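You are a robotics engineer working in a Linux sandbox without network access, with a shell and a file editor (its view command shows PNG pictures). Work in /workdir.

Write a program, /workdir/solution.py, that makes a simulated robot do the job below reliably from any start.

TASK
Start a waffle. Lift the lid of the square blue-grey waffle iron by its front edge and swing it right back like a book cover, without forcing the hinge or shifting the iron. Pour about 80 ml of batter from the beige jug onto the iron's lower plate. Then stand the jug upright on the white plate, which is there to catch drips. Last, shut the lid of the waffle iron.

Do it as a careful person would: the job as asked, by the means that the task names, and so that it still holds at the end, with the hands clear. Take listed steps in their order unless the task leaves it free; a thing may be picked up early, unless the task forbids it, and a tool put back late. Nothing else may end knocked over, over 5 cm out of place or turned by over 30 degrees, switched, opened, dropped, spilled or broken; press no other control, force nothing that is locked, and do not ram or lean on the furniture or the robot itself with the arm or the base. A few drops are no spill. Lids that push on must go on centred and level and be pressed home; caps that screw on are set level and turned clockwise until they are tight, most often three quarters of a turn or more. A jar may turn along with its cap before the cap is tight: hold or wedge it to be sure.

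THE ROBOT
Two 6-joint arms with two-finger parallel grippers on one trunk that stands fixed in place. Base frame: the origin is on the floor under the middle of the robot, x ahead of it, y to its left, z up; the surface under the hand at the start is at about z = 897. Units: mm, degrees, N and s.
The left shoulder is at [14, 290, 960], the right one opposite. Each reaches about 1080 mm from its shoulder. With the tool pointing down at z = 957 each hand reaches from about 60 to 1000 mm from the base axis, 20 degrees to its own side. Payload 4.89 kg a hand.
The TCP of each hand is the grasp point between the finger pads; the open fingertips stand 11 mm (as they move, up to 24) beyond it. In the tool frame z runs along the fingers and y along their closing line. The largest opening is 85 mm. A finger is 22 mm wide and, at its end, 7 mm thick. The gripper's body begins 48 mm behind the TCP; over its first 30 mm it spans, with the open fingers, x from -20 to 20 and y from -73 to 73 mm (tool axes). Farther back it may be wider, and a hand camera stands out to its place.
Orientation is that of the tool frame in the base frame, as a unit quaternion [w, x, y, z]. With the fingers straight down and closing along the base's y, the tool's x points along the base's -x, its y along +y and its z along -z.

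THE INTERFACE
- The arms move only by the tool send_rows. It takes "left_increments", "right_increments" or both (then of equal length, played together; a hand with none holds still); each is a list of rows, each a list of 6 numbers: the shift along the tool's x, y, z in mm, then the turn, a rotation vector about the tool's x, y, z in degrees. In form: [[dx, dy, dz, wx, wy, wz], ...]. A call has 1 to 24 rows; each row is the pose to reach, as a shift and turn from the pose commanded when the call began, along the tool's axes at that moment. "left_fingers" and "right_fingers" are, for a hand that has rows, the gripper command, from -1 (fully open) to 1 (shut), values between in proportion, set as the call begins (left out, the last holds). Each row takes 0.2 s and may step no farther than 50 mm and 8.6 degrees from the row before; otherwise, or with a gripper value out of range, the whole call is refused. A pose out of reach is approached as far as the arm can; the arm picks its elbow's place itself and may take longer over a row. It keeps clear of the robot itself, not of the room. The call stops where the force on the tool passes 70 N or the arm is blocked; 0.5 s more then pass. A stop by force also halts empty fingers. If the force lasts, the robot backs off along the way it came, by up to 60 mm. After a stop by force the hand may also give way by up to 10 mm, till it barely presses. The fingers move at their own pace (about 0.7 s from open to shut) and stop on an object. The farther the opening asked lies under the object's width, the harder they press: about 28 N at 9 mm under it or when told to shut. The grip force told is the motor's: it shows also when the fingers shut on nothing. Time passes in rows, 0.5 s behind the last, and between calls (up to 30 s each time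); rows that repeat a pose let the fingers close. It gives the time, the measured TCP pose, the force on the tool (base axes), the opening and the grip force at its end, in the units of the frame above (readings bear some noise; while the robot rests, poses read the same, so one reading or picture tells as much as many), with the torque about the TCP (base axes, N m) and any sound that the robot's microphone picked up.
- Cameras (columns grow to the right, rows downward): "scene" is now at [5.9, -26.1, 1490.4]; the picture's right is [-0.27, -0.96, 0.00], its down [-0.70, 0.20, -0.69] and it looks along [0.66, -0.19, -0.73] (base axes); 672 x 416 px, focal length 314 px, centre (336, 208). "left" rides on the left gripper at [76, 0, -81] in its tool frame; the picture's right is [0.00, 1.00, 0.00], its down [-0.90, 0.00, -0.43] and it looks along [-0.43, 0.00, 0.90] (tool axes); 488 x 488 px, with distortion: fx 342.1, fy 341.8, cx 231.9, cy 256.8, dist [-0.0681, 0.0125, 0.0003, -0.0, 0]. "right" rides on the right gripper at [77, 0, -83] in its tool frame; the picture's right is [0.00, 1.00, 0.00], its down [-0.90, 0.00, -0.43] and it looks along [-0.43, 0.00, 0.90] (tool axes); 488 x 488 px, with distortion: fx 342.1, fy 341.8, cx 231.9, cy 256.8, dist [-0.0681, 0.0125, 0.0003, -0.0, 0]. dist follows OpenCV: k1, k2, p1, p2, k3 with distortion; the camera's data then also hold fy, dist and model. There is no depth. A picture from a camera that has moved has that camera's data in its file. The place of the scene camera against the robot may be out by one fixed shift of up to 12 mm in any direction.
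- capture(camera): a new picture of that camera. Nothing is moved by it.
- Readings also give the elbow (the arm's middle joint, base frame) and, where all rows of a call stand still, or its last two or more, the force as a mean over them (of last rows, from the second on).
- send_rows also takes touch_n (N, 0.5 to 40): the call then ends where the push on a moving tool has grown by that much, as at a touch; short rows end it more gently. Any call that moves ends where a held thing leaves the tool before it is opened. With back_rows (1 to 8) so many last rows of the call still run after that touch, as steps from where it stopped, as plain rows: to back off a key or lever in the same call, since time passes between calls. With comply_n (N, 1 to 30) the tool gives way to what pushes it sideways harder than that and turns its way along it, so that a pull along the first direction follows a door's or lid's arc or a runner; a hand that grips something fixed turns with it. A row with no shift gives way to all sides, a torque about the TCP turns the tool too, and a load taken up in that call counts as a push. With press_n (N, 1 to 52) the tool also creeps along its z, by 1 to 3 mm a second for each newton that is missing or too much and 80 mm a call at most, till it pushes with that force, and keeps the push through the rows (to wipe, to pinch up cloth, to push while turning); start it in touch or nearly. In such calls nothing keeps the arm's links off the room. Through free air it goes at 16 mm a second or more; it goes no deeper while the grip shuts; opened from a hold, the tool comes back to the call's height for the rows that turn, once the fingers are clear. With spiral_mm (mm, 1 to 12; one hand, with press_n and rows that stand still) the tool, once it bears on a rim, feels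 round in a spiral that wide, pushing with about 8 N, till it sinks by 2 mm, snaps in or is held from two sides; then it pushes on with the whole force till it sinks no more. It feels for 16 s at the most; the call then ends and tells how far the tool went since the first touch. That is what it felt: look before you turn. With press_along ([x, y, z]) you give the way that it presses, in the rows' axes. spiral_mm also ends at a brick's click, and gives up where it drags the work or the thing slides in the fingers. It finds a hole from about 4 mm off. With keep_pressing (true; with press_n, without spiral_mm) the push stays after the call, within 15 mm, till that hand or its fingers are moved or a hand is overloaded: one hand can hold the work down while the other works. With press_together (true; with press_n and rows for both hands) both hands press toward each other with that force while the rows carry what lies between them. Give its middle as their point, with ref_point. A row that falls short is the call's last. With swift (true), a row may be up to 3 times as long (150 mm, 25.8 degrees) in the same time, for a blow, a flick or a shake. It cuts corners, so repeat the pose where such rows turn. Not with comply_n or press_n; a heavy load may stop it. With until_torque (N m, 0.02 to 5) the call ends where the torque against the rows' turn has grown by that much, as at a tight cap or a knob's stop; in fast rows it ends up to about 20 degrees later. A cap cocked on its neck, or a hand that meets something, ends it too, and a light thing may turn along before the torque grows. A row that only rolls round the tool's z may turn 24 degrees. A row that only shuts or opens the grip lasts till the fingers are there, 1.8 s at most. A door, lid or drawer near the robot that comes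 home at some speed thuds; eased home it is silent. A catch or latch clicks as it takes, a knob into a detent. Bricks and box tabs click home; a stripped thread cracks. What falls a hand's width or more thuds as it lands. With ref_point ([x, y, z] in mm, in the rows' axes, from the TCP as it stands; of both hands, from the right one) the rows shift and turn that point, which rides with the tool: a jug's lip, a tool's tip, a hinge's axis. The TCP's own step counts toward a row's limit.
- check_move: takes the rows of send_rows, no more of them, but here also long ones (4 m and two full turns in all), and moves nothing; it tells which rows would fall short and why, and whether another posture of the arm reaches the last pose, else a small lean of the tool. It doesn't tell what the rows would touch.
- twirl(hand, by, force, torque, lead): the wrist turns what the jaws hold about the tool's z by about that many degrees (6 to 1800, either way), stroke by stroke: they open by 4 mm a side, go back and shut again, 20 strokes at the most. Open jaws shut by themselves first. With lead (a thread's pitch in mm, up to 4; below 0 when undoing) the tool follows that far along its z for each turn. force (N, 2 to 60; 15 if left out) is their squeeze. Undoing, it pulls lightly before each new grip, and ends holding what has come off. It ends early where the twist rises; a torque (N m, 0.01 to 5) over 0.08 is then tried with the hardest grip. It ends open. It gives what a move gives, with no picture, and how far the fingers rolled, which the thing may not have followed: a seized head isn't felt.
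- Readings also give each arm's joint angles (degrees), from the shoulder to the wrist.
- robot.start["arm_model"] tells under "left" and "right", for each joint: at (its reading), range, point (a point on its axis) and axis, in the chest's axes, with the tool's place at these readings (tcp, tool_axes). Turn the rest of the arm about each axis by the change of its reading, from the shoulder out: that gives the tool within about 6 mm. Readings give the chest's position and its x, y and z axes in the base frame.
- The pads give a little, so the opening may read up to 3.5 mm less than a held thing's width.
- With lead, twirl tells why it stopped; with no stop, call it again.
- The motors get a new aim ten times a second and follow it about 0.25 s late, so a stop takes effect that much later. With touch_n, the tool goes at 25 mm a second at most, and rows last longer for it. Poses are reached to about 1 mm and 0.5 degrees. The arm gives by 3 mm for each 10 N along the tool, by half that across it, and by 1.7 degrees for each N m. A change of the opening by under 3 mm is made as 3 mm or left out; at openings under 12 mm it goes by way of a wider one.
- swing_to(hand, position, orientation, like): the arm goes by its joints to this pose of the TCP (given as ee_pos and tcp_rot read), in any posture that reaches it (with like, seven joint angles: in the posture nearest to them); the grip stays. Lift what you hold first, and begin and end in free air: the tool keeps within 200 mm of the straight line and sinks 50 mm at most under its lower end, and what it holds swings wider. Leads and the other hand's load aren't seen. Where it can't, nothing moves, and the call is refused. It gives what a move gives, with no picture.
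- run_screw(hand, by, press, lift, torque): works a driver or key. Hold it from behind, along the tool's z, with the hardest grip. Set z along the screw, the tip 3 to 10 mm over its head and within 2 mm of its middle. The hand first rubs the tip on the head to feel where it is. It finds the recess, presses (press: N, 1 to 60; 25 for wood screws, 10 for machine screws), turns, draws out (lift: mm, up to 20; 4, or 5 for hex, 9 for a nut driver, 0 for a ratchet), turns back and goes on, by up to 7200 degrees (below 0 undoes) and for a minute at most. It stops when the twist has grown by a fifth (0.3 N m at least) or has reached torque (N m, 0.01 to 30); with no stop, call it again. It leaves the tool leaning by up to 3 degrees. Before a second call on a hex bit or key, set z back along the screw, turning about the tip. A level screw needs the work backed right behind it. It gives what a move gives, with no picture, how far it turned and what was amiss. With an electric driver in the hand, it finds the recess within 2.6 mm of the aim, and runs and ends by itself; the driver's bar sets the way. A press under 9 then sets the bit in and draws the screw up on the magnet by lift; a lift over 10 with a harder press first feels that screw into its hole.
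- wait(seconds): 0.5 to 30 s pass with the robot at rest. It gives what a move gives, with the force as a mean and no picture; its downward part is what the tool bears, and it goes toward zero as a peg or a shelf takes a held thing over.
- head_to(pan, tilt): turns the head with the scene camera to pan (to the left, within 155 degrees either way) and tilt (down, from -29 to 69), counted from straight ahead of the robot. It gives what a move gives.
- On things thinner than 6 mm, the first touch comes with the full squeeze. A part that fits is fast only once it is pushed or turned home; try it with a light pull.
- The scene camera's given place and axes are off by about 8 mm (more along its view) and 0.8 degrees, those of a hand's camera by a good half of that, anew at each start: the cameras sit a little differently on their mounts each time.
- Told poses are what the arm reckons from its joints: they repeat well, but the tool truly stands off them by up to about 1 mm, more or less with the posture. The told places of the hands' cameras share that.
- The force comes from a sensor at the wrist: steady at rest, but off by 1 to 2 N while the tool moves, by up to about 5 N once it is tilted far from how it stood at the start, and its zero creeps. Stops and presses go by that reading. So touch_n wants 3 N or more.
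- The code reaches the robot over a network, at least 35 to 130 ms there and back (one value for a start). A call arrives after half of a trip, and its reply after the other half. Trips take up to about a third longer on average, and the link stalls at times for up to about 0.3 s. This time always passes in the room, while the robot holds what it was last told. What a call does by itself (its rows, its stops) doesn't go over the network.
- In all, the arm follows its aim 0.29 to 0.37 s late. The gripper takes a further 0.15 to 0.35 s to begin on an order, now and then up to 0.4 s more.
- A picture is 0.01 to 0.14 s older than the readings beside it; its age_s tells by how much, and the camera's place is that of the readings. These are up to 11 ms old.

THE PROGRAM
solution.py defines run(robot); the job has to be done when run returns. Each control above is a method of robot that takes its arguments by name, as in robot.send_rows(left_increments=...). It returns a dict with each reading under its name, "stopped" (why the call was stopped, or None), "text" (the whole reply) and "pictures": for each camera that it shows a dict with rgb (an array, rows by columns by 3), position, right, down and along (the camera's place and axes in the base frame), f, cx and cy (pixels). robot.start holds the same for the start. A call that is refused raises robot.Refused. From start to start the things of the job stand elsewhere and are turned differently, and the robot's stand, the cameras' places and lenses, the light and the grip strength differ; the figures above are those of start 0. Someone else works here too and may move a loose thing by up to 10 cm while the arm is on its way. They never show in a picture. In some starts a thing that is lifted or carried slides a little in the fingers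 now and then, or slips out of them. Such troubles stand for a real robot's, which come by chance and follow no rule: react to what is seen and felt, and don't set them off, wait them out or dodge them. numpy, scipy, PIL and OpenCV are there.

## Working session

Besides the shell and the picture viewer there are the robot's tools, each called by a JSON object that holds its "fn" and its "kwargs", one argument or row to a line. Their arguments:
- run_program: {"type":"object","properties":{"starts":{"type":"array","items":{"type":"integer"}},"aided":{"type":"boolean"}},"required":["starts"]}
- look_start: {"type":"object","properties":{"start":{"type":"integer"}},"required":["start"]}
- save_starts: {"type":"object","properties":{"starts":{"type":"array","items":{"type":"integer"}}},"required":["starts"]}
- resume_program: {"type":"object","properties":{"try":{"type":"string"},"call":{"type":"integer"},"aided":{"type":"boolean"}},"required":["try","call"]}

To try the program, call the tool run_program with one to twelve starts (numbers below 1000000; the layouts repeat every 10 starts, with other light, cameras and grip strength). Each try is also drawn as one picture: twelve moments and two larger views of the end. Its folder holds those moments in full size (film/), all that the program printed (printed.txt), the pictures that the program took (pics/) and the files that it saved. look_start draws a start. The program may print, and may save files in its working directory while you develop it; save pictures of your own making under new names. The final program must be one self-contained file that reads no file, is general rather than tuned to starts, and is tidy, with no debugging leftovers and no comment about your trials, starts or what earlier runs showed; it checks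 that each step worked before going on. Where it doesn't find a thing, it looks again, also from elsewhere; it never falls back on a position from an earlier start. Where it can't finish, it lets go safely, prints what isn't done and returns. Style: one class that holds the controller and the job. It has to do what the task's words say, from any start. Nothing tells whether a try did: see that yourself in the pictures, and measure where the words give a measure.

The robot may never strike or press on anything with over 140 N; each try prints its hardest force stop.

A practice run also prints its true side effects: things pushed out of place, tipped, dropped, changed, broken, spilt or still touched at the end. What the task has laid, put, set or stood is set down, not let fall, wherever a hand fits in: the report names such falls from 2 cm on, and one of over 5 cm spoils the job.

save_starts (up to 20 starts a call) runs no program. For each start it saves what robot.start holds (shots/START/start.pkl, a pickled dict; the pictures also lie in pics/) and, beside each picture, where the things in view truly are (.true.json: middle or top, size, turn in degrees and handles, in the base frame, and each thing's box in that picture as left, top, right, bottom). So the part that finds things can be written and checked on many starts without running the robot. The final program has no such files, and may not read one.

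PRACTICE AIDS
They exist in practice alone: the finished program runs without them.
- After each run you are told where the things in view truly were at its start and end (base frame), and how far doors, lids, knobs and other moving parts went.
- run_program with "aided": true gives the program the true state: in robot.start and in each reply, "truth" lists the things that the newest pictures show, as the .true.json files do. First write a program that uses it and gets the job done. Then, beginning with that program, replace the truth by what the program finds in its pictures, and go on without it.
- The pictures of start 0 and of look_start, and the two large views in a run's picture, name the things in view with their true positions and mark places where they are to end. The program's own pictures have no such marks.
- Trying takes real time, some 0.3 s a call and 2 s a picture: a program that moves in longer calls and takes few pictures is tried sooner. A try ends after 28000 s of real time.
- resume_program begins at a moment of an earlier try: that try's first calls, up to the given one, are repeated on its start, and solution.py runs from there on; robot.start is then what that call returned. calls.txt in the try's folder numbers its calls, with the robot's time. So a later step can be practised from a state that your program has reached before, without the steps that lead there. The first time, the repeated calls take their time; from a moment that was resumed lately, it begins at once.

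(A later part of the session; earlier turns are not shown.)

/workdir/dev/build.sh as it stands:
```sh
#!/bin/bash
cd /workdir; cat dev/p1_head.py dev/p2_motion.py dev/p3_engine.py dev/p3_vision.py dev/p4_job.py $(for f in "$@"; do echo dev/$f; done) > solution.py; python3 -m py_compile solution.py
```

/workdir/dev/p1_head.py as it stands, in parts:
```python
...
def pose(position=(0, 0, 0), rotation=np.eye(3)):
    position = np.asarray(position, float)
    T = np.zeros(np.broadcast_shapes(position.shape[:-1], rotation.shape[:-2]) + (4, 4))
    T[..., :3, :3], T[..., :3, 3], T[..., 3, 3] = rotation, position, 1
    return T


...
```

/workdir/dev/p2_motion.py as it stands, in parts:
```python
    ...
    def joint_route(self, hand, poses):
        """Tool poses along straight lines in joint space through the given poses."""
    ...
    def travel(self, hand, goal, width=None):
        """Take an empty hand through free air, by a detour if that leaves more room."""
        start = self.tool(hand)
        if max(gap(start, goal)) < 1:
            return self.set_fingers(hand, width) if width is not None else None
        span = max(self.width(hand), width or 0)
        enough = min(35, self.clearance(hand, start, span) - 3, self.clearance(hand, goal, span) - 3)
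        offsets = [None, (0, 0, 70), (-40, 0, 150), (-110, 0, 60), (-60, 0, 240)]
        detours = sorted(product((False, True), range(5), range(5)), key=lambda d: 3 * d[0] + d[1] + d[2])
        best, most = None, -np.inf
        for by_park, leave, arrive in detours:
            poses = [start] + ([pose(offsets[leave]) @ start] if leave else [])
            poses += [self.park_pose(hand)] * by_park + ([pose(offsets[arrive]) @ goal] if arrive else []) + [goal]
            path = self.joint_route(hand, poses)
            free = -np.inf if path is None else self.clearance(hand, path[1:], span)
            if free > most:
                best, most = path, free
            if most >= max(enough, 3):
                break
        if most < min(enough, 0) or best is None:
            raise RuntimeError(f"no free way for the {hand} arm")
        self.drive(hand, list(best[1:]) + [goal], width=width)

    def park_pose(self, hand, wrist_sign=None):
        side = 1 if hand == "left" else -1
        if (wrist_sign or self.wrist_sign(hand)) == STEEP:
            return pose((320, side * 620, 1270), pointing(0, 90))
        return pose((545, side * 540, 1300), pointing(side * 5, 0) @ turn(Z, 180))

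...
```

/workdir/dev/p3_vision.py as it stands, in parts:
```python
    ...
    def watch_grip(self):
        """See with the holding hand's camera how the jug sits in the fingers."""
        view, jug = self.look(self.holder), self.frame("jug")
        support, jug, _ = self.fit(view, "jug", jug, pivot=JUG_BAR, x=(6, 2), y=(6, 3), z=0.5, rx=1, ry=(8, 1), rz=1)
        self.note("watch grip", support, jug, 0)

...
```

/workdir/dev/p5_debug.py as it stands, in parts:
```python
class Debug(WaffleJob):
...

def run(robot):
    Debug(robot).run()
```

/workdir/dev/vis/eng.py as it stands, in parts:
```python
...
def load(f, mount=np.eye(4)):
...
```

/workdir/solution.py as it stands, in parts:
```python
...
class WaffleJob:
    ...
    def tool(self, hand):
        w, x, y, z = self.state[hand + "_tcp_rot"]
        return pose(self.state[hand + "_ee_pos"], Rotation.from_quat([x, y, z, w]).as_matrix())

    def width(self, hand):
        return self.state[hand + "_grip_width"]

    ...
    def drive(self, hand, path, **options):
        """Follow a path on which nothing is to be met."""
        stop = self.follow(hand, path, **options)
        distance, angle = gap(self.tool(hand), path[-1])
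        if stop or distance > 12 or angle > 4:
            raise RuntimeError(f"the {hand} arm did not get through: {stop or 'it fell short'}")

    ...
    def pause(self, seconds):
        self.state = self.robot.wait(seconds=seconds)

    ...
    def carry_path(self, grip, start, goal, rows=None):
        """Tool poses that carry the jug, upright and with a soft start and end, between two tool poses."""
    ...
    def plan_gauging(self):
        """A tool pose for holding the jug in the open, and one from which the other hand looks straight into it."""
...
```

```bash
cd /workdir; python3 - <<'EOF'
p='dev/p2_motion.py'; s=open(p).read()
old=s[s.index("        offsets = [None, (0, 0, 70)"):s.index("            path = self.joint_route(hand, poses)")]
new='''        offsets = [None, (0, 0, 70), (-40, 0, 150), (-110, 0, 60), (-60, 0, 240)]
        park = self.park_pose(hand)
        hubs = [None, pose(-np.sign(park[1, 3]) * 470 * Y + (70, 0, 60)) @ park, park]
        best, most = None, -np.inf
        for hub, leave, arrive in sorted(product(range(3), range(5), range(5)), key=lambda d: 2 * d[0] + d[1] + d[2]):
            poses = [start] + ([pose(offsets[leave]) @ start] if leave else []) + ([hubs[hub]] if hub else [])
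            poses += ([pose(offsets[arrive]) @ goal] if arrive else []) + [goal]
'''
s=s.replace(old,new)
open(p,'w').write(s)
EOF
python3 dev/fake.py 0 10;  python3 dev/fake.py 20 80 | cut -c1-200
```

```text
0 [-186. -328.] -100 [-230.  100.] lid l (35, 0, 1, 0) | jug r 90 az -10 pour [34. 40.] | gauge 0 30 | lid r (48, 0, -1, -15) 95 302 1.6
1 [-299. -216.] -106 [-265.  123.] lid l (35, 0, 1, 0) | jug l 90 az -16 pour [34. 30.] | gauge 0 0 | lid l (60, 0, -1, 0) 99 307 1.2
2 [-214. -148.] -61 [-252.   93.] lid l (35, 0, 1, 0) | jug r 90 az 29 pour [35. 30.] | gauge 0 30 | lid l (60, 0, -1, -15) 92 297 1.0
3 [-262. -196.] -102 [-230.  100.] lid l (35, 0, 1, 0) | jug l 80 az -22 pour [19. 20.] | gauge 0 0 | lid l (48, 25, -1, 0) 101 306 1.5
4 [-228. -267.] 122 [-265.  122.] lid l (35, 0, 1, 0) | jug r -90 az 32 pour [18.  0.] | gauge 0 30 | lid l (60, 0, -1, 0) 97 296 1.3
5 [-229. -317.] 101 [-264.   69.] lid l (35, 0, 1, 0) | jug r -100 az 1 pour [ 18. -10.] | gauge 0 0 | lid l (60, 25, 1, 0) 98 300 1.3
6 [-181. -192.] 14 [-262.  121.] lid l (35, 0, 1, 0) | jug l -90 az -76 pour [ 35. -60.] | gauge 124 -60 | lid l (60, 0, -1, 0) 98 298 1.6
7 [-243. -118.] -10 [-230.  100.] lid l (35, 0, 1, 0) | jug l -70 az -80 pour [ 35. -60.] | gauge 0 -60 | lid r (48, 0, -1, -15) 99 312 1.4
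8 [-272. -138.] -120 [-230.  100.] lid l (35, 0, 1, 15) | jug l 90 az -30 pour [34. 30.] | gauge 0 0 | lid l (60, 0, -1, -15) 99 301 1.3
9 [-282. -163.] -130 [-254.  146.] lid l (35, 0, 1, 0) | jug l 90 az -40 pour [34. 30.] | gauge 147 -30 | lid l (60, 0, -1, 0) 97 302 1.4
20 [-246. -224.] -33 [-259.   97.] lid l (35, 0, 1, 0) | FAIL the jug's handle cannot be reached 29 71 0.2
21 [-193. -191.] 47 [-230.   50.] lid l (35, 0, 1, 0) | jug l -90 az -43 pour [ 35. -40.] | gauge 0 -60 | lid l (48, 25, -1, -15) 101 304 1.3
22 [-237. -284.] -15 [-261.  112.] lid l (35, 0, 1, 0) | jug l -80 az -95 pour [ 34. -60.] | gauge 0 -60 | lid r (35, 0, -1, -15) 104 322 1.3
23 [-202. -182.] 55 [-259.   53.] lid l (35, 0, 1, 0) | jug l -90 az -35 pour [ 35. -30.] | gauge 0 -30 | lid l (48, 25, -1, -15) 101 308 1.7
24 [-240. -237.] 23 [-236.   96.] lid l (35, 0, 1, 0) | jug l -90 az -67 pour [ 35. -60.] | gauge 96 -60 | lid l (60, 0, -1, -15) 99 301 1.6
25 [-258. -330.] -179 [-254.   80.] lid l (35, 0, 1, 0) | jug l 90 az -89 pour [33. 30.] | gauge 0 -30 | lid l (60, 0, -1, -15) 100 307 1.3
26 [-223. -276.] 113 [-262.  118.] lid l (35, 0, 1, 0) | jug r -90 az 23 pour [19.  0.] | gauge 0 30 | lid l (60, 0, -1, 0) 96 295 1.4
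27 [-233. -288.] -71 [-222.  140.] lid l (35, 0, 1, 0) | jug r 80 az 9 pour [35. 30.] | gauge 0 30 | lid r (35, 0, -1, 0) 95 312 1.6
28 [-240. -129.] 103 [-217.   99.] lid l (35, 0, 1, 0) | jug r -90 az 13 pour [ 35. -10.] | gauge 0 30 | lid r (48, 0, -1, -15) 92 294 1.2
29 [-270. -214.] -133 [-239.   69.] lid l (35, 0, 1, 0) | jug l 90 az -43 pour [34. 30.] | gauge 0 -30 | lid l (60, 25, -1, -15) 99 303 1.3
30 [-250. -231.] 102 [-260.  105.] lid l (35, 0, 1, 0) | jug r -100 az 2 pour [ 35. -10.] | gauge 0 0 | lid r (48, 0, -1, 0) 100 309 1.3
31 [-180. -314.] 64 [-231.   92.] lid l (35, 0, 1, 0) | jug r -90 az -26 pour [ 25. -10.] | gauge 0 30 | lid l (60, 0, -1, -15) 97 295 1.3
32 [-258. -198.] 67 [-246.   76.] lid l (35, 0, 1, 0) | jug r -90 az -23 pour [ 35. -20.] | gauge 0 0 | lid l (60, 0, -1, 0) 97 302 1.4
33 [-228. -199.] 32 [-220.   68.] lid l (35, 0, 1, 0) | jug l -90 az -58 pour [ 35. -60.] | gauge 0 -60 | lid l (48, 25, -1, -15) 101 308 1.5
34 [-275. -129.] -6 [-253.  112.] lid l (35, 0, 1, 0) | FAIL the jug's handle cannot be reached 27 64 0.2
35 [-240. -225.] -145 [-218.  144.] lid l (35, 0, 1, 0) | jug l 90 az -55 pour [33. 30.] | gauge 145 -30 | lid l (48, 25, 1, 0) 97 306 1.4
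36 [-256. -238.] 66 [-220.   84.] lid l (35, 0, 1, -15) | jug l -100 az -34 pour [ 35. -30.] | gauge 86 -30 | lid l (60, 25, -1, 0) 100 308 1.6
37 [-201. -178.] -65 [-262.  117.] lid l (35, 0, 1, 0) | jug r 90 az 25 pour [35. 30.] | gauge 0 30 | lid r (35, 0, -1, 0) 94 296 1.0
38 [-224. -273.] 156 [-229.  110.] lid l (35, 0, 1, 0) | FAIL the jug's handle cannot be reached 29 72 0.2
39 [-222. -206.] 29 [-258.   74.] lid l (35, 0, 1, 0) | jug l -90 az -61 pour [ 35. -60.] | gauge 77 -60 | lid l (60, 0, -1, -15) 99 299 1.6
40 [-198. -171.] 69 [-218.   47.] lid l (35, 0, 1, 0) | jug r -90 az -21 pour [ 28. -10.] | gauge 0 0 | FAIL the lid's handle cannot be reached 68 240 1.7
41 [-238. -212.] 44 [-235.   77.] lid l (35, 0, 1, 0) | jug l -90 az -46 pour [ 35. -50.] | gauge 77 -60 | lid l (60, 25, -1, 0) 101 305 1.4
42 [-194. -229.] -146 [-222.  117.] lid l (35, 0, 1, 0) | jug l 90 az -56 pour [29. 30.] | gauge 0 30 | lid r (35, 0, -1, -15) 102 313 1.4
43 [-207. -320.] 31 [-264.  132.] lid l (35, 0, 1, 0) | FAIL the jug's handle cannot be reached 29 71 0.2
44 [-262. -271.] -122 [-245.  147.] lid l (35, 0, 1, 0) | jug l 90 az -32 pour [34. 30.] | gauge 147 -30 | lid l (60, 0, -1, 0) 98 309 1.3
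45 [-215. -208.] 4 [-227.  129.] lid l (35, 0, 1, 0) | jug l -80 az -76 pour [ 35. -60.] | gauge 130 -60 | lid l (60, 0, -1, 0) 98 299 1.4
46 [-266. -185.] 89 [-226.   96.] lid l (35, 0, 1, 0) | jug r -80 az 9 pour [20.  0.] | gauge 0 30 | lid l (60, 0, -1, -15) 91 285 1.8
47 [-197. -157.] 168 [-242.   51.] lid l (35, 0, 1, 0) | FAIL the jug's handle cannot be reached 28 66 0.2
48 [-234. -193.] 55 [-239.  116.] lid l (35, 0, 1, 0) | jug r -80 az -25 pour [34.  0.] | gauge 0 30 | lid r (48, 0, -1, -15) 100 310 1.4
49 [-237. -194.] 56 [-245.  109.] lid l (35, 0, 1, 0) | jug l -90 az -34 pour [ 35. -30.] | gauge 109 -60 | lid l (60, 0, -1, 0) 100 302 1.4
50 [-192. -138.] -95 [-238.  147.] lid l (35, 0, 1, 15) | jug r 90 az -5 pour [34. 40.] | FAIL no free way for the right arm 29 76 0.9
51 [-176. -259.] 103 [-252.   64.] lid l (35, 0, 1, 0) | jug r -90 az 13 pour [ 25. -10.] | gauge 0 30 | lid l (48, 25, 1, -15) 97 292 1.1
52 [-210. -198.] 18 [-239.   41.] lid l (35, 0, 1, 0) | jug l -90 az -72 pour [ 35. -60.] | gauge 0 -60 | FAIL the lid's handle cannot be reached 75 253 1.3
53 [-274. -165.] -142 [-248.  143.] lid l (35, 0, 1, 0) | jug l 90 az -52 pour [33. 30.] | gauge 0 30 | lid r (48, 0, -1, 0) 102 317 1.5
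54 [-252. -211.] -149 [-261.  104.] lid l (35, 0, 1, 0) | jug l 90 az -59 pour [33. 30.] | gauge 0 0 | lid l (60, 0, -1, 0) 100 312 1.3
55 [-188. -130.] -3 [-254.   65.] lid l (35, 0, 1, 0) | FAIL the jug's handle cannot be reached 27 64 0.2
56 [-199. -326.] 16 [-216.  120.] lid l (35, 0, 1, 0) | jug l -90 az -74 pour [ 35. -60.] | gauge 121 -60 | lid l (48, 25, -1, -15) 101 307 1.5
57 [-203. -222.] -38 [-223.   77.] lid l (35, 0, 1, 0) | FAIL the jug's handle cannot be reached 29 72 0.2
58 [-243. -128.] 124 [-253.   63.] lid l (35, 0, 1, 0) | jug r -90 az 34 pour [ 34. -10.] | gauge 0 30 | lid l (60, 25, 1, -15) 95 292 1.5
59 [-213. -140.] -113 [-259.   82.] lid l (35, 0, 1, 0) | jug l 90 az -23 pour [34. 30.] | gauge 0 -30 | lid l (60, 0, -1, -15) 98 300 1.3
60 [-241. -324.] 131 [-262.  149.] lid l (35, 0, 1, 0) | FAIL the jug's handle cannot be reached 29 70 0.2
61 [-236. -152.] -24 [-231.  118.] lid l (35, 0, 1, 0) | jug r 90 az 66 pour [29. 40.] | gauge 118 60 | lid l (60, 0, -1, 0) 92 288 1.1
62 [-211. -158.] 70 [-226.   72.] lid l (35, 0, 1, 0) | jug r -90 az -20 pour [ 35. -20.] | gauge 0 0 | FAIL the lid's handle cannot be reached 66 244 1.2
63 [-216. -102.] -108 [-255.   96.] lid l (48, -25, -1, 15) | jug l 90 az -18 pour [33. 30.] | gauge 0 0 | lid r (48, 0, -1, -15) 101 305 1.7
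64 [-231. -202.] 166 [-230.   45.] lid l (35, 0, 1, 0) | FAIL the jug's handle cannot be reached 28 65 0.2
65 [-270. -211.] 159 [-246.   65.] lid l (35, 0, 1, 0) | FAIL the jug's handle cannot be reached 29 72 0.2
66 [-178. -171.] -10 [-261.  109.] lid l (35, 0, 1, 0) | FAIL the jug's handle cannot be reached 28 66 0.4
67 [-231. -301.] 35 [-239.   73.] lid l (35, 0, 1, 0) | FAIL the jug's handle cannot be reached 29 70 0.2
68 [-224. -135.] 171 [-231.  109.] lid l (35, 0, 1, 0) | FAIL the jug's handle cannot be reached 28 67 0.2
69 [-214. -209.] -8 [-222.  121.] lid l (35, 0, 1, 0) | jug l -70 az -79 pour [ 35. -60.] | gauge 122 -60 | lid l (48, 0, -1, 0) 99 304 1.2
70 [-235. -164.] 87 [-249.  146.] lid l (35, 0, 1, 0) | jug r -90 az -3 pour [ 28. -10.] | gauge 0 30 | lid r (48, 0, -1, 0) 98 299 1.3
71 [-248. -209.] -106 [-227.  110.] lid l (35, 0, 1, 0) | jug l 90 az -16 pour [34. 30.] | gauge 0 0 | lid l (60, 0, -1, -15) 100 307 1.2
72 [-187. -328.] 78 [-253.   53.] lid l (35, 0, 1, 0) | jug r -90 az -12 pour [ 34. -20.] | gauge 0 0 | lid l (60, 0, 1, -15) 92 296 1.1
73 [-223. -260.] -101 [-252.  148.] lid l (35, 0, 1, 0) | jug r 90 az -11 pour [34. 40.] | gauge 0 60 | lid r (48, 0, -1, 0) 96 301 1.6
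74 [-181. -210.] 23 [-231.  114.] lid l (35, 0, 1, 0) | jug l -90 az -67 pour [ 35. -60.] | gauge 114 -60 | lid l (60, 0, -1, -15) 99 301 1.5
75 [-253. -295.] 156 [-232.  115.] lid l (35, 0, 1, 0) | FAIL the jug's handle cannot be reached 29 71 0.2
76 [-243. -201.] -54 [-217.   65.] lid l (35, 0, 1, 0) | jug r 90 az 36 pour [18. 40.] | gauge 0 60 | lid l (48, 25, -1, -15) 91 288 1.6
77 [-192. -203.] -65 [-253.   77.] lid l (35, 0, 1, 0) | jug r 90 az 25 pour [35. 30.] | gauge 0 30 | lid l (60, 0, -1, -15) 93 295 1.5
78 [-231. -120.] -46 [-239.  132.] lid l (35, 0, 1, 15) | jug r 90 az 44 pour [35. 40.] | gauge 0 60 | lid r (48, 0, -1, -15) 94 296 1.2
79 [-262. -220.] 44 [-246.   51.] lid l (35, 0, 1, 0) | jug l -90 az -46 pour [ 35. -50.] | gauge 0 -60 | lid l (60, 25, -1, -15) 100 302 1.3
```

```bash
cd /workdir; dev/build.sh p5_debug.py
```

```text
(no output)
```

{"fn": "run_program", "kwargs": {
  "starts": [9,0],
  "aided": true
}}

```text
start 9: the program ran to its end; ended at 314 s after 138 calls; force stops 0; side effects: none; picture: runs/016_start9/film.png
truly, at the start (base frame, mm): waffle iron lid middle [766.0, 100.0, 979.0], turned to -0.0 degrees (shut 0.0, open 100.0); batter jug middle [501.0, -47.0, 957.0], turned -130.0 degrees; waffle iron middle [761.0, 100.0, 929.0], turned -90.0 degrees; side plate middle [516.0, 246.0, 908.0], turned 5.0 degrees; citrus press ram middle [770.0, -230.0, 1161.0], slid to -0.0 (shut 0.0, open 70.0)
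truly, at the end (base frame, mm): waffle iron lid middle [766.0, 100.0, 979.0], turned to -0.0 degrees (shut 0.0, open 100.0); batter jug middle [511.0, 267.0, 965.0], turned -74.0 degrees; waffle iron middle [761.0, 100.0, 929.0], turned -90.0 degrees; side plate middle [516.0, 246.0, 908.0], turned 5.0 degrees; sandwich middle [527.0, 469.0, 931.0], turned -90.0 degrees; soda bottle cap middle [710.0, -635.0, 1110.0], turned 90.0 degrees; sandwich board middle [530.0, 469.0, 903.0], turned -90.0 degrees
truly, parts that move: waffle iron lid turns from 0 (shut) to 100 (open) degrees: -0 at the start, -0 to 98.1 on the way, -0 at the end; citrus press ram slides from 0 (shut) to 70 (open) mm: -0 at the start, -0 to -0 on the way, -0 at the end; citrus press lever turns from 0 (shut) to 90 (open) degrees: -0 at the start, -0 to -0 on the way, -0 at the end; waffle iron switch turns from -25 (shut) to 25 (open) degrees: -25 at the start, -25 to -25 on the way, -25 at the end; sandwich press switch turns from -7 (shut) to 7 (open) degrees: -7 at the start, -7 to -7 on the way, -7 at the end; tableware top drawer slides from 0 (shut) to 440 (open) mm: 0 at the start, 0 to 0 on the way, 0 at the end; sandwich press lid turns from 0 (shut) to 100 (open) degrees: -0 at the start, -0 to -0 on the way, -0 at the end; toaster lever slides from 0 (shut) to 76 (open) mm: -0 at the start, -0 to -0 on the way, -0 at the end
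17 inspect iron 0.55 -0.03 err [1.  0.9 0. ] yaw 0.1 lid true -0.0
17 done: find the iron, the jug and the plate
   lid plan ('left', (35, 0, 1, 0))
24 confirm iron 0.54 -0.39 err [-0.   1.3  1.7] yaw 0.1 lid true -0.0
75 confirm iron 0.77 97.35 err [1.3 0.8 1.7] yaw 0.1 lid true 97.7
   lid force 5.8
75 done: open the lid
80 inspect jug 0.67 0.44 err [-0.2  0.9  0. ] yaw 0.6 tilt 0.0 true 0
   jug plan left 90 azimuth -39
95 confirm jug 0.6 0 err [ 0.7 -0.2  0.9] yaw -0.9 tilt 0.0 true 0
102 watch grip 0.58 0 err [ 0.4 -0.1  0.5] yaw -0.2 tilt 0.4 true 0 | grip [ 0.2 -1.3 -0.1] [-0.2 -0.6 -0.6] w 13.7
106 watch grip 0.59 0 err [ 0.7 -0.   0.9] yaw -0.2 tilt 2.8 true 3 | grip [ 1.2 -0.2  0.1] [-0.1 -2.6 -0.7] w 13.7
120 level 0.71 [0.54, 35.76, 1.75] err [ 0.3  0.6 -0.1] yaw 0.6 tilt 1.7 true 2 | grip [ 1.3 -0.2  1.6] [ 0.1 -2.  -0.9] w 13.7
152 watch grip 0.62 0 err [ 2.3  1.6 -1. ] yaw -0.6 tilt 51.4 true 52 | grip [ 0.6 -2.9  1.5] [-0.4 -0.9 -0.4] w 13.7
   onset 62.9 tilt 63.47
165 watch grip 0.58 0 err [ 1.6  1.7 -1.2] yaw 0.2 tilt 63.5 true 63 | grip [-0.1 -2.5  1.4] [-0.3 -1.8 -0.2] w 13.7
188 level 0.75 [0.58, 22.65, 0.43] err [0.3 0.4 0.2] yaw 0.3 tilt 0.4 true 0 | grip [ 1.3 -0.7  0.7] [ 0.2 -2.4 -0.3] w 13.7
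poured 89 ml of 212 ml
209 done: pour the batter
222 inspect plate 0.87 0 err [-0.   0.8]
   landed stopped in row 14 (left hand): the force on the tool changed by as much as was asked; the commanded pose now lies on the row's line, as far along as the tool got [ 0.4  0.2 -0. ]
252 inspect jug 0.66 0.64 err [0.4 0.9 0. ] yaw 0.0 tilt 0.0 true 0
252 done: stand the jug on the plate
   lid plan ('left', (60, 0, -1, 0))
257 confirm iron 0.66 97.55 err [1.3 0.3 1.7] yaw 0.1 lid true 97.9
308 confirm iron 0.62 -0.1 err [0.7 1.1 0.3] yaw 0.1 lid true -0.0
   lid force 11.1
308 done: shut the lid

start 0: the program crashed; ended at 140 s after 62 calls; force stops 0; side effects: batter jug is still touched; picture: runs/016_start0/film.png
truly, at the start (base frame, mm): waffle iron lid middle [716.0, 50.0, 979.0], turned to -0.0 degrees (shut 0.0, open 100.0); batter jug middle [538.0, -257.0, 957.0], turned -100.0 degrees; waffle iron middle [711.0, 50.0, 929.0], turned -90.0 degrees; side plate middle [490.0, 150.0, 908.0], turned 90.0 degrees; citrus press ram middle [720.0, -280.0, 1161.0], slid to -0.0 (shut 0.0, open 70.0)
truly, at the end (base frame, mm): waffle iron lid middle [845.0, 50.0, 1069.0], turned to 97.4 degrees (shut 0.0, open 100.0); batter jug middle [488.0, 184.0, 1025.0], turned -51.0 degrees; waffle iron middle [711.0, 50.0, 929.0], turned -90.0 degrees; side plate middle [490.0, 150.0, 908.0], turned 90.0 degrees; sandwich press switch middle [609.0, 310.0, 925.0], turned to -7.0 degrees (shut -7.0, open 7.0); sandwich middle [477.0, 419.0, 931.0], turned -90.0 degrees; sandwich board middle [480.0, 419.0, 903.0], turned -90.0 degrees; waffle iron switch middle [590.0, -18.0, 915.0], turned to -25.0 degrees (shut -25.0, open 25.0); sandwich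 press lid middle [723.0, 420.0, 990.0], turned to -0.0 degrees (shut 0.0, open 100.0); sandwich press middle [746.0, 420.0, 931.0], turned -90.0 degrees; tableware top drawer middle [621.0, 75.0, 737.0], slid to 0.0 (shut 0.0, open 440.0); sandwich press plug middle [984.0, 220.0, 1090.0], turned -90.0 degrees; citrus press ram middle [720.0, -280.0, 1161.0], slid to -0.0 (shut 0.0, open 70.0)
truly, parts that move: waffle iron lid turns from 0 (shut) to 100 (open) degrees: -0 at the start, -0 to 97.4 on the way, 97.4 at the end; citrus press ram slides from 0 (shut) to 70 (open) mm: -0 at the start, -0 to -0 on the way, -0 at the end; gas button slides from 0 (shut) to 5 (open) mm: -0 at the start, -0 to -0 on the way, -0 at the end; soda maker head slides from 0 (shut) to 110 (open) mm: 0.5 at the start, 0.5 to 0.5 on the way, 0.5 at the end; waffle iron switch turns from -25 (shut) to 25 (open) degrees: -25 at the start, -25 to -25 on the way, -25 at the end; sandwich press switch turns from -7 (shut) to 7 (open) degrees: -7 at the start, -7 to -7 on the way, -7 at the end; citrus press lever turns from 0 (shut) to 90 (open) degrees: -0 at the start, -0 to -0 on the way, -0 at the end; sandwich press lid turns from 0 (shut) to 100 (open) degrees: -0 at the start, -0 to -0 on the way, -0 at the end
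19 inspect iron 0.61 -0.06 err [-0.8  0.5 -0.3] yaw 0.6 lid true -0.0
19 done: find the iron, the jug and the plate
   lid plan ('left', (35, 0, 1, 0))
25 confirm iron 0.5 -0.27 err [-0.4  1.1 -0.2] yaw 0.4 lid true -0.0
77 confirm iron 0.72 97.48 err [-0.5 -0.2 -0.2] yaw 0.4 lid true 97.4
   lid force 6.3
77 done: open the lid
89 inspect jug 0.71 0.41 err [0.1 0.7 0. ] yaw -0.5 tilt 0.0 true 0
   jug plan right 90 azimuth -11
102 confirm jug 0.62 0 err [ 0.5 -1.9  1.5] yaw -1.5 tilt 0.0 true 0
109 watch grip 0.48 0 err [ 2.  -2.3 -0.5] yaw -1.2 tilt 0.9 true 1 | grip [-1.  -3.3 -0. ] [-0.1 -1.2 -0.5] w 13.3
114 watch grip 0.61 0 err [-1.2  0.7  0. ] yaw -0.2 tilt 2.4 true 2 | grip [ 1.6  0.9 -0.1] [ 0.1 -2.2 -1.5] w 13.3
130 level 0.26 [0.21, 0.22, 6.44] err [-0.7 -6.4 14.5] yaw -5.9 tilt 6.4 true 24 | grip [ 2.8  2.2 -3.4] [-1.4 -6.3 -3.6] w 16.9
135 level 0.26 [0.22, 8.79, 6.93] err [ 4.2 -6.2 15.6] yaw -7.4 tilt 6.9 true 24 | grip [ 3.   0.4 -1.6] [-6.6 -2.7 -2.1] w 16.9
140 level 0.24 [0.23, 8.04, 7.0] err [ 0.4 -5.  14.9] yaw -6.8 tilt 7.0 true 24 | grip [ 3.7  1.4 -3.5] [-3.6 -6.1 -2.7] w 16.9
Traceback (most recent call last):
  File "solution.py", line 1199, in run
    Debug(robot).run()
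    ~~~~~~~~~~~~~~~~^^
  File "solution.py", line 1129, in run
    step()
    ~~~~^^
  File "solution.py", line 1122, in pour_batter
    self.pour()
    ~~~~~~~~~^^
  File "solution.py", line 1074, in pour
    full = left = self.gauge(place, view)
                  ~~~~~~~~~~^^^^^^^^^^^^^
  File "solution.py", line 1036, in gauge
    raise RuntimeError("the batter's level cannot be read")
RuntimeError: the batter's level cannot be read
```

View /workdir/runs/016_start9/film.png

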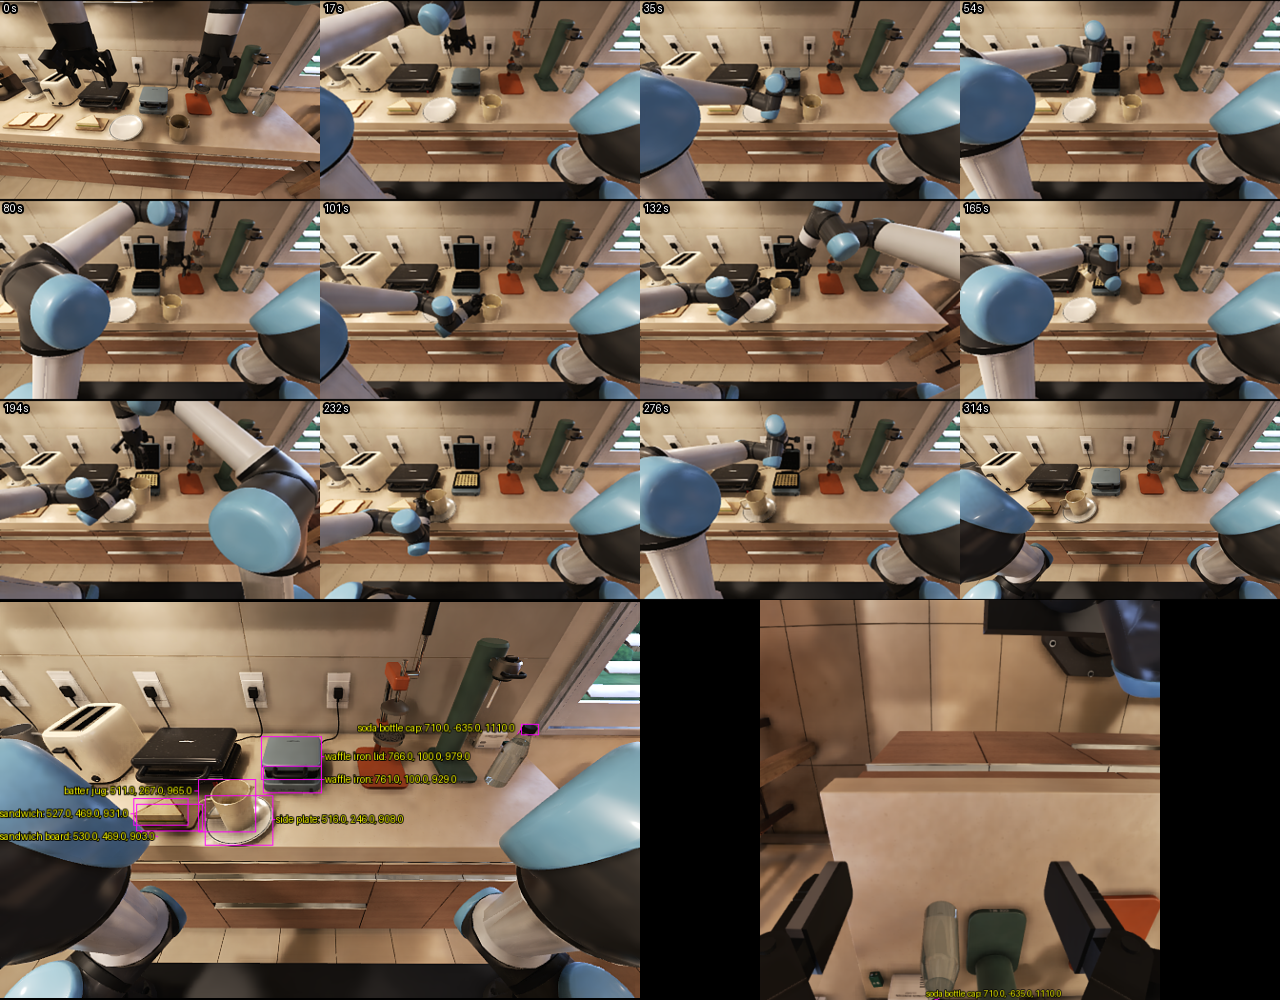

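View /workdir/runs/016_start0/film.png

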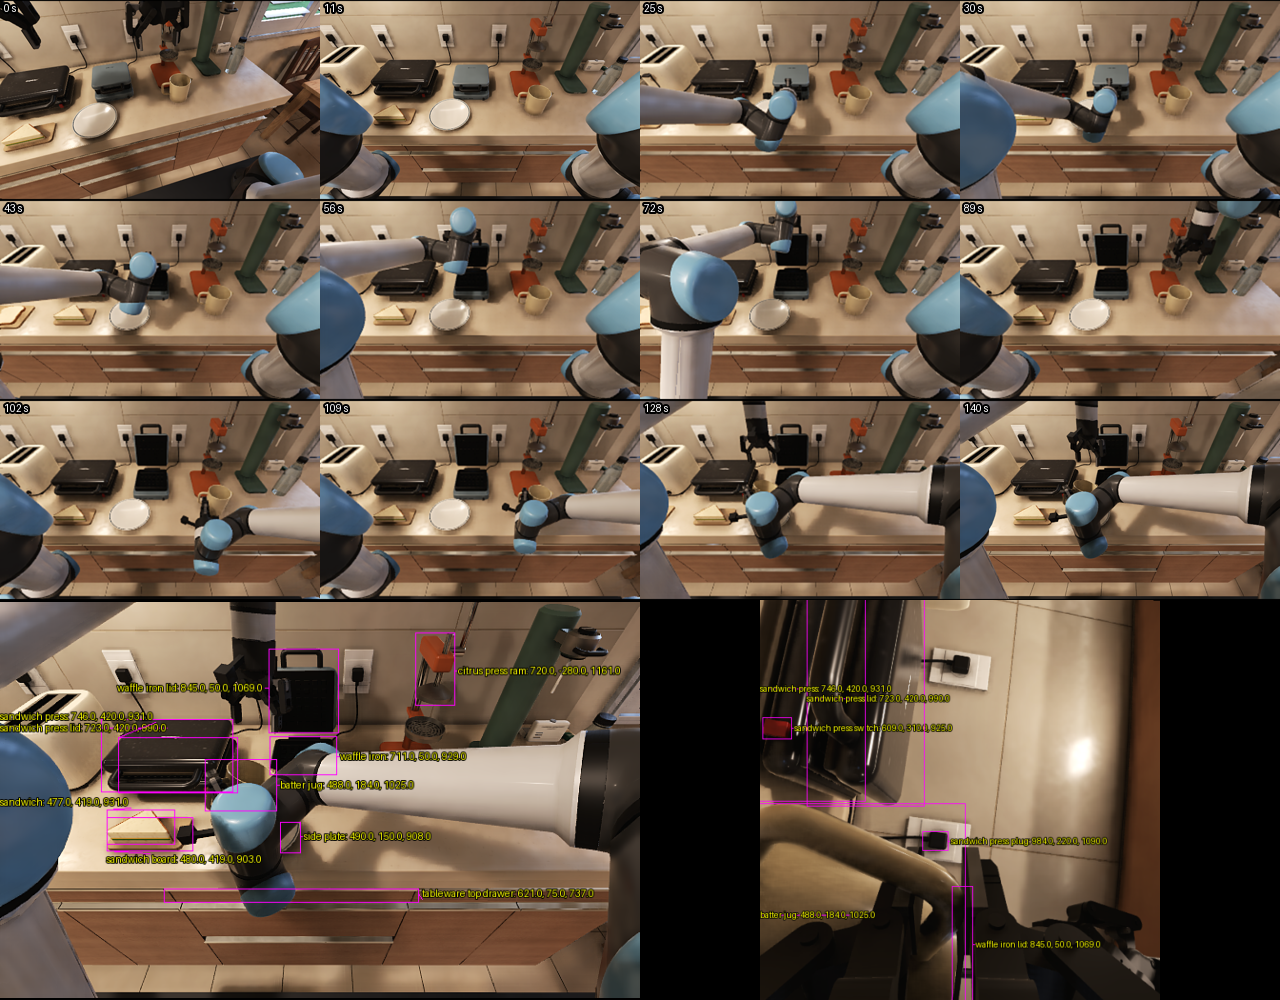

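```bash
cd /workdir; ls runs/016_start0 runs/016_start0/*/; cat runs/016_start0/calls.txt | cut -c1-260 | tail -32
```

```text
runs/016_start0:
01_calibrate.pkl
02_calibrate.pkl
03_overviews.pkl
04_inspect_iron.pkl
05_confirm_lid.pkl
06_confirm_lid.pkl
07_inspect_jug.pkl
08_confirm_jug.pkl
09_watch_grip.pkl
10_watch_grip.pkl
11_read_level.pkl
12_read_level.pkl
13_read_level.pkl
calls.txt
film
film.png
pics
printed.txt
solution.py

runs/016_start0/film/:
00_0s.png
01_11s.png
02_25s.png
03_30s.png
04_43s.png
05_56s.png
06_72s.png
07_89s.png
08_102s.png
09_109s.png
10_128s.png
11_140s.png

runs/016_start0/pics/:
000_left.json
000_left.png
000_right.json
000_right.png
000_scene.json
000_scene.png
002_left.json
002_left.png
005_right.json
005_right.png
008_scene.json
008_scene.png
011_left.json
011_left.png
014_left.json
014_left.png
045_left.json
045_left.png
051_right.json
051_right.png
058_right.json
058_right.png
063_right.json
063_right.png
066_right.json
066_right.png
073_left.json
073_left.png
077_left.json
077_left.png
080_left.json
080_left.png
31 66.9 s send_rows
32 72.4 s send_rows
33 75.0 s send_rows
34 77.2 s send_rows
35 77.2 s capture
36 83.0 s send_rows
37 85.1 s send_rows
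38 88.7 s send_rows
39 88.7 s capture
40 90.3 s send_rows
41 93.9 s send_rows
42 97.4 s swing_to
43 102.2 s send_rows
44 102.2 s capture
45 103.7 s send_rows
46 106.9 s send_rows
47 109.0 s send_rows
48 109.1 s capture
49 111.2 s send_rows
50 113.7 s send_rows
51 113.8 s capture
52 119.5 s send_rows
53 122.9 s send_rows
54 128.1 s send_rows
55 130.1 s wait
56 130.1 s capture
57 132.9 s send_rows
58 134.9 s wait
59 134.9 s capture
60 138.3 s send_rows
61 140.4 s wait
62 140.4 s capture
```

```bash
cd /workdir; cat dev/pk.py; python3 dev/pk.py 3 1 runs/016_start0/08_confirm_jug.pkl runs/016_start0/09_watch_grip.pkl runs/016_start0/10_watch_grip.pkl runs/016_start0/11_read_level.pkl runs/016_start9/09_watch_grip.pkl runs/016_start9/11_read_level.pkl; python3 - <<'EOF'
import pickle,glob
for r in ('016_start0','016_start9'):
  for f in sorted(glob.glob(f'/workdir/runs/{r}/*.pkl'))[7:]:
    d=pickle.load(open(f,'rb')); h=d['holder']
    j=[t for t in d['truth'] if t['name']=='batter jug']
    if h: print(f[-20:],d['width'][h],{k[len(h)+1:]:v for k,v in d['state'].items() if k.startswith(h)},j and {k:j[0][k] for k in ('centre','yaw','tilt')})
print(j)
EOF
```

```text
import sys,pickle,cv2,numpy as np
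# usage: pk.py cols scale files...   (! = rotate 180)
cols=int(sys.argv[1]); sc=float(sys.argv[2]); ims=[]
for f in sys.argv[3:]:
    rot=f.endswith('!'); f=f.rstrip('!')
    d=pickle.load(open(f,'rb')); i=d['pic']['rgb'][...,::-1]
    if rot: i=i[::-1,::-1]
    i=cv2.resize(np.ascontiguousarray(i),None,fx=sc,fy=sc,interpolation=cv2.INTER_CUBIC if sc>1 else cv2.INTER_AREA)
    cv2.putText(i,f[5:-4],(3,12),0,0.4,(0,255,255),1); ims.append(i)
H=max(i.shape[0] for i in ims);W=max(i.shape[1] for i in ims)
M=np.zeros(((len(ims)+cols-1)//cols*H,cols*W,3),np.uint8)
for k,i in enumerate(ims): M[k//cols*H:k//cols*H+i.shape[0],k%cols*W:k%cols*W+i.shape[1]]=i
cv2.imwrite('/workdir/dev/v.png',M)
t0/09_watch_grip.pkl 13.3 {'contact_force': [-1.6, -2.0, 2.2], 'mean force': [-1.53, -1.77, 1.95], 'moment': [0.01, 0.33, 0.45], 'gripper_force': 28.3} {'centre': [538.0, -257.0, 958.0], 'yaw': -100.0, 'tilt': 1}
t0/10_watch_grip.pkl 13.3 {'contact_force': [-0.9, -2.0, -3.2], 'moment': [0.43, 0.18, 0.43], 'gripper_force': 28.2} {'centre': [538.0, -256.0, 1041.0], 'yaw': -100.0, 'tilt': 2}
t0/11_read_level.pkl 16.9 {'contact_force': [-0.1, 0.7, -3.3], 'mean force': [-0.3, 0.62, -3.51], 'moment': [0.08, 0.32, 0.03], 'gripper_force': 27.7} {'centre': [488.0, 184.0, 1025.0], 'yaw': -51.0, 'tilt': 24}
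t0/12_read_level.pkl 16.9 {'contact_force': [-0.5, 0.6, -3.4], 'mean force': [-0.27, 0.68, -3.75], 'moment': [0.1, 0.3, 0.01], 'gripper_force': 28.0} {'centre': [488.0, 184.0, 1025.0], 'yaw': -51.0, 'tilt': 24}
t0/13_read_level.pkl 16.9 {'contact_force': [-0.2, 0.5, -4.0], 'mean force': [-0.21, 0.65, -3.9], 'moment': [0.16, 0.21, 0.04], 'gripper_force': 28.1} {'centre': [488.0, 184.0, 1025.0], 'yaw': -51.0, 'tilt': 24}
t9/09_watch_grip.pkl 13.7 {'contact_force': [-1.1, -4.2, 0.4], 'mean force': [-1.03, -4.27, 0.4], 'moment': [-0.21, 0.22, 0.71], 'gripper_force': 27.1} {'centre': [501.0, -47.0, 957.0], 'yaw': -130.0, 'tilt': 0}
t9/10_watch_grip.pkl 13.7 {'contact_force': [-0.9, -4.7, -5.4], 'moment': [0.08, -0.16, 0.71], 'gripper_force': 26.7} {'centre': [502.0, -44.0, 1039.0], 'yaw': -130.0, 'tilt': 3}
t9/11_read_level.pkl 13.7 {'contact_force': [-0.5, -4.7, -4.8], 'mean force': [-0.64, -4.81, -4.58], 'moment': [0.17, -0.04, 0.74], 'gripper_force': 27.0} {'centre': [547.0, 121.0, 1038.0], 'yaw': -120.0, 'tilt': 2}
9/12_dbg_oblique.pkl 13.7 {'contact_force': [-0.8, -4.8, -4.5], 'mean force': [-0.67, -4.77, -4.56], 'moment': [0.18, -0.01, 0.77], 'gripper_force': 26.4} {'centre': [547.0, 121.0, 1038.0], 'yaw': -120.0, 'tilt': 2}
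9/13_dbg_oblique.pkl 13.7 {'contact_force': [-0.8, -4.7, -4.4], 'mean force': [-0.9, -4.79, -4.36], 'moment': [0.19, 0.0, 0.75], 'gripper_force': 27.0} {'centre': [547.0, 121.0, 1038.0], 'yaw': -120.0, 'tilt': 2}
9/14_dbg_oblique.pkl 13.7 {'contact_force': [-0.9, -5.1, -4.5], 'mean force': [-0.97, -4.93, -4.58], 'moment': [0.18, -0.01, 0.81], 'gripper_force': 26.6} {'centre': [547.0, 121.0, 1038.0], 'yaw': -120.0, 'tilt': 2}
t9/15_watch_grip.pkl 13.7 {'contact_force': [0.6, -3.8, -3.8], 'moment': [-0.2, 0.19, 0.52], 'gripper_force': 26.2} {'centre': [716.0, 193.0, 1077.0], 'yaw': -59.0, 'tilt': 52}
t9/16_watch_grip.pkl 13.7 {'contact_force': [0.6, -4.2, -2.6], 'mean force': [0.59, -4.11, -2.79], 'moment': [-0.28, 0.21, 0.58], 'gripper_force': 27.3} {'centre': [718.0, 189.0, 1069.0], 'yaw': -60.0, 'tilt': 63}
t9/17_read_level.pkl 13.7 {'contact_force': [-0.8, -5.0, -3.7], 'mean force': [-0.79, -4.91, -3.65], 'moment': [0.15, 0.02, 0.78], 'gripper_force': 26.9} {'centre': [548.0, 123.0, 1037.0], 'yaw': -120.0, 'tilt': 0}
9/18_dbg_oblique.pkl 13.7 {'contact_force': [-1.2, -4.9, -3.8], 'mean force': [-1.1, -4.93, -3.67], 'moment': [0.13, 0.0, 0.79], 'gripper_force': 27.0} {'centre': [548.0, 123.0, 1037.0], 'yaw': -120.0, 'tilt': 0}
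9/19_dbg_oblique.pkl 13.7 {'contact_force': [-0.9, -5.2, -3.6], 'mean force': [-0.98, -4.96, -3.54], 'moment': [0.14, 0.04, 0.81], 'gripper_force': 27.0} {'centre': [548.0, 123.0, 1037.0], 'yaw': -120.0, 'tilt': 0}
9/20_dbg_oblique.pkl 13.7 {'contact_force': [-0.9, -4.9, -3.7], 'mean force': [-0.94, -4.87, -3.71], 'moment': [0.15, 0.01, 0.77], 'gripper_force': 26.5} {'centre': [548.0, 123.0, 1037.0], 'yaw': -120.0, 'tilt': 0}
21_inspect_plate.pkl 13.7 {'contact_force': [0.2, -4.9, -3.0], 'moment': [0.09, 0.29, 0.74], 'gripper_force': 26.6} {'centre': [509.0, 266.0, 995.0], 'yaw': -74.0, 'tilt': 0}
[{'name': 'batter jug', 'centre': [511.0, 267.0, 965.0], 'size': [146.0, 104.0, 120.0], 'yaw': -74.0, 'tilt': 0, 'foot_top_z': [905.0, 1025.0]}]
```

View /workdir/dev/v.png

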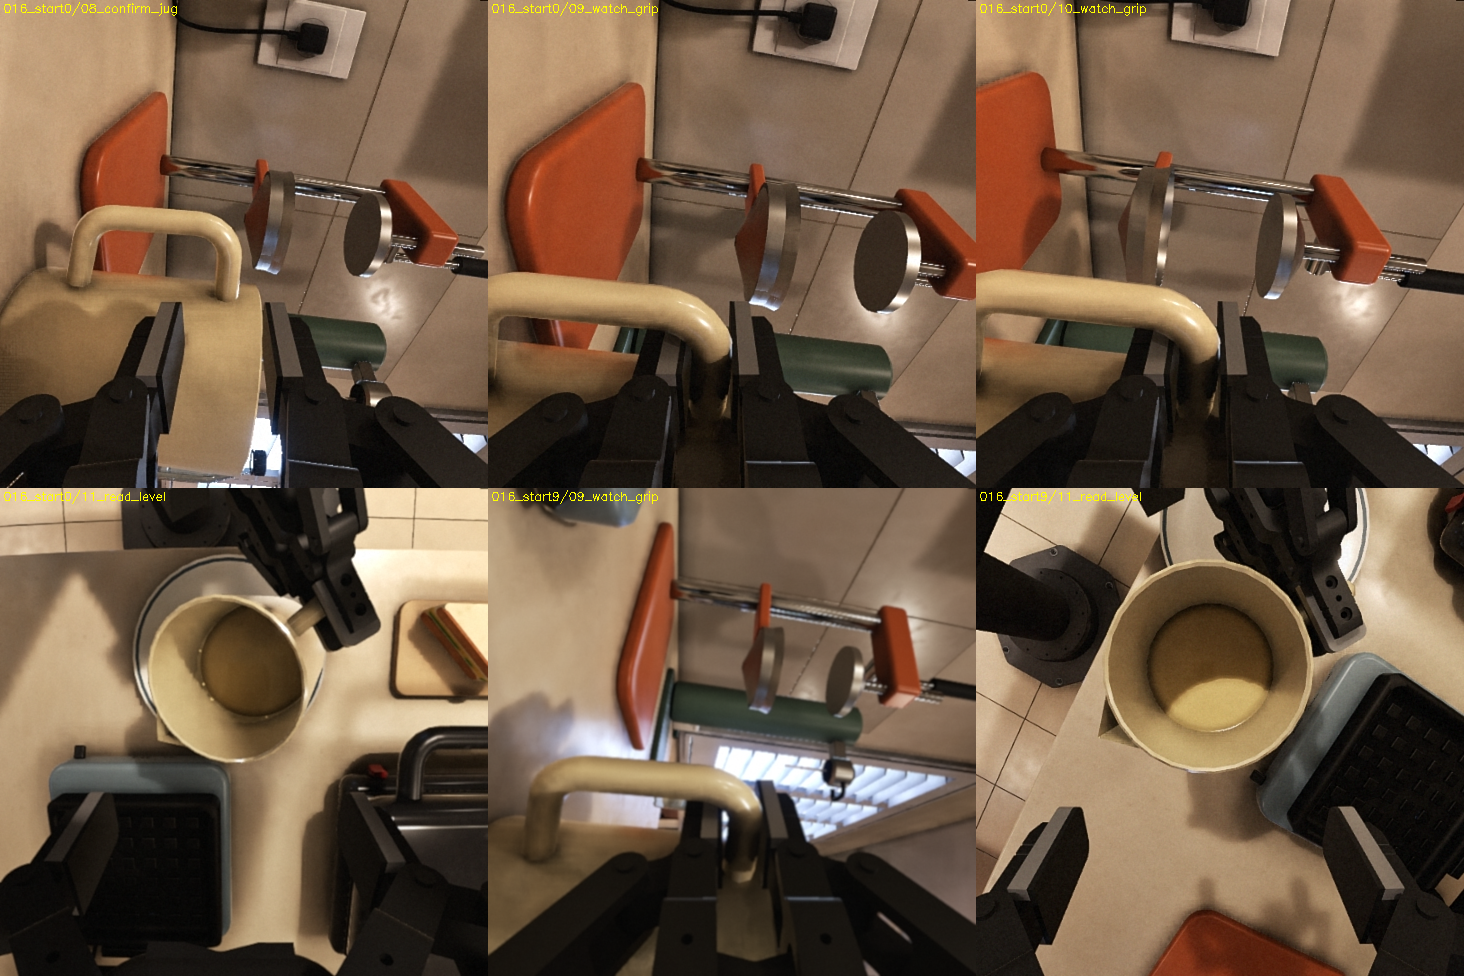

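```bash
cd /workdir; cat > dev/mk.py <<'EOF'
"""mk.py pkl body.py : builds solution.py that restores the state saved in a pkl and runs body(job)"""
import sys,pickle,subprocess,numpy as np
d=pickle.load(open(sys.argv[1],'rb'))
def r(v):
    if isinstance(v,np.ndarray): return 'np.array(%r)'%v.tolist()
    if isinstance(v,dict): return '{'+','.join('%r:%s'%(k,r(x)) for k,x in v.items())+'}'
    return repr(v)
subprocess.run(['dev/build.sh','p5_debug.py'])
open('solution.py','a').write(open(sys.argv[2]).read()+f'''

def run(robot):
    np.set_printoptions(precision=1, suppress=True, linewidth=200)
    job = Debug(robot)
    job.mount, job.at, job.holder, job.grip, job.lid_angle = {r(d['mount'])}, {r(d['at'])}, {r(d['holder'])}, {r(d['grip'])}, {float(d['lid'])}
    job.room = job.at.get('iron')
    body(job)
''')
EOF
cat > dev/b1.py <<'EOF'

def body(self):
    hand = self.holder
    place, view = self.plan_gauging()
    path = self.carry_path(self.grip, self.aim[hand], place)
    for k in range(0, len(path), 3):
        self.drive(hand, path[k:k + 3], bound=True)
        s = self.state
        print(round(s['t'], 1), self.tool(hand)[:3, 3], self.width(hand), s[hand + '_gripper_force'], s[hand + '_contact_force'], s[hand + '_moment'], s.get('sound'))
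    self.watch_grip()
    for k in range(4):
        self.pause(5); print(self.width(hand))
    self.watch_grip()
    print(self.state['text'])
EOF
python3 dev/mk.py runs/016_start0/10_watch_grip.pkl dev/b1.py
```

```text
(no output)
```

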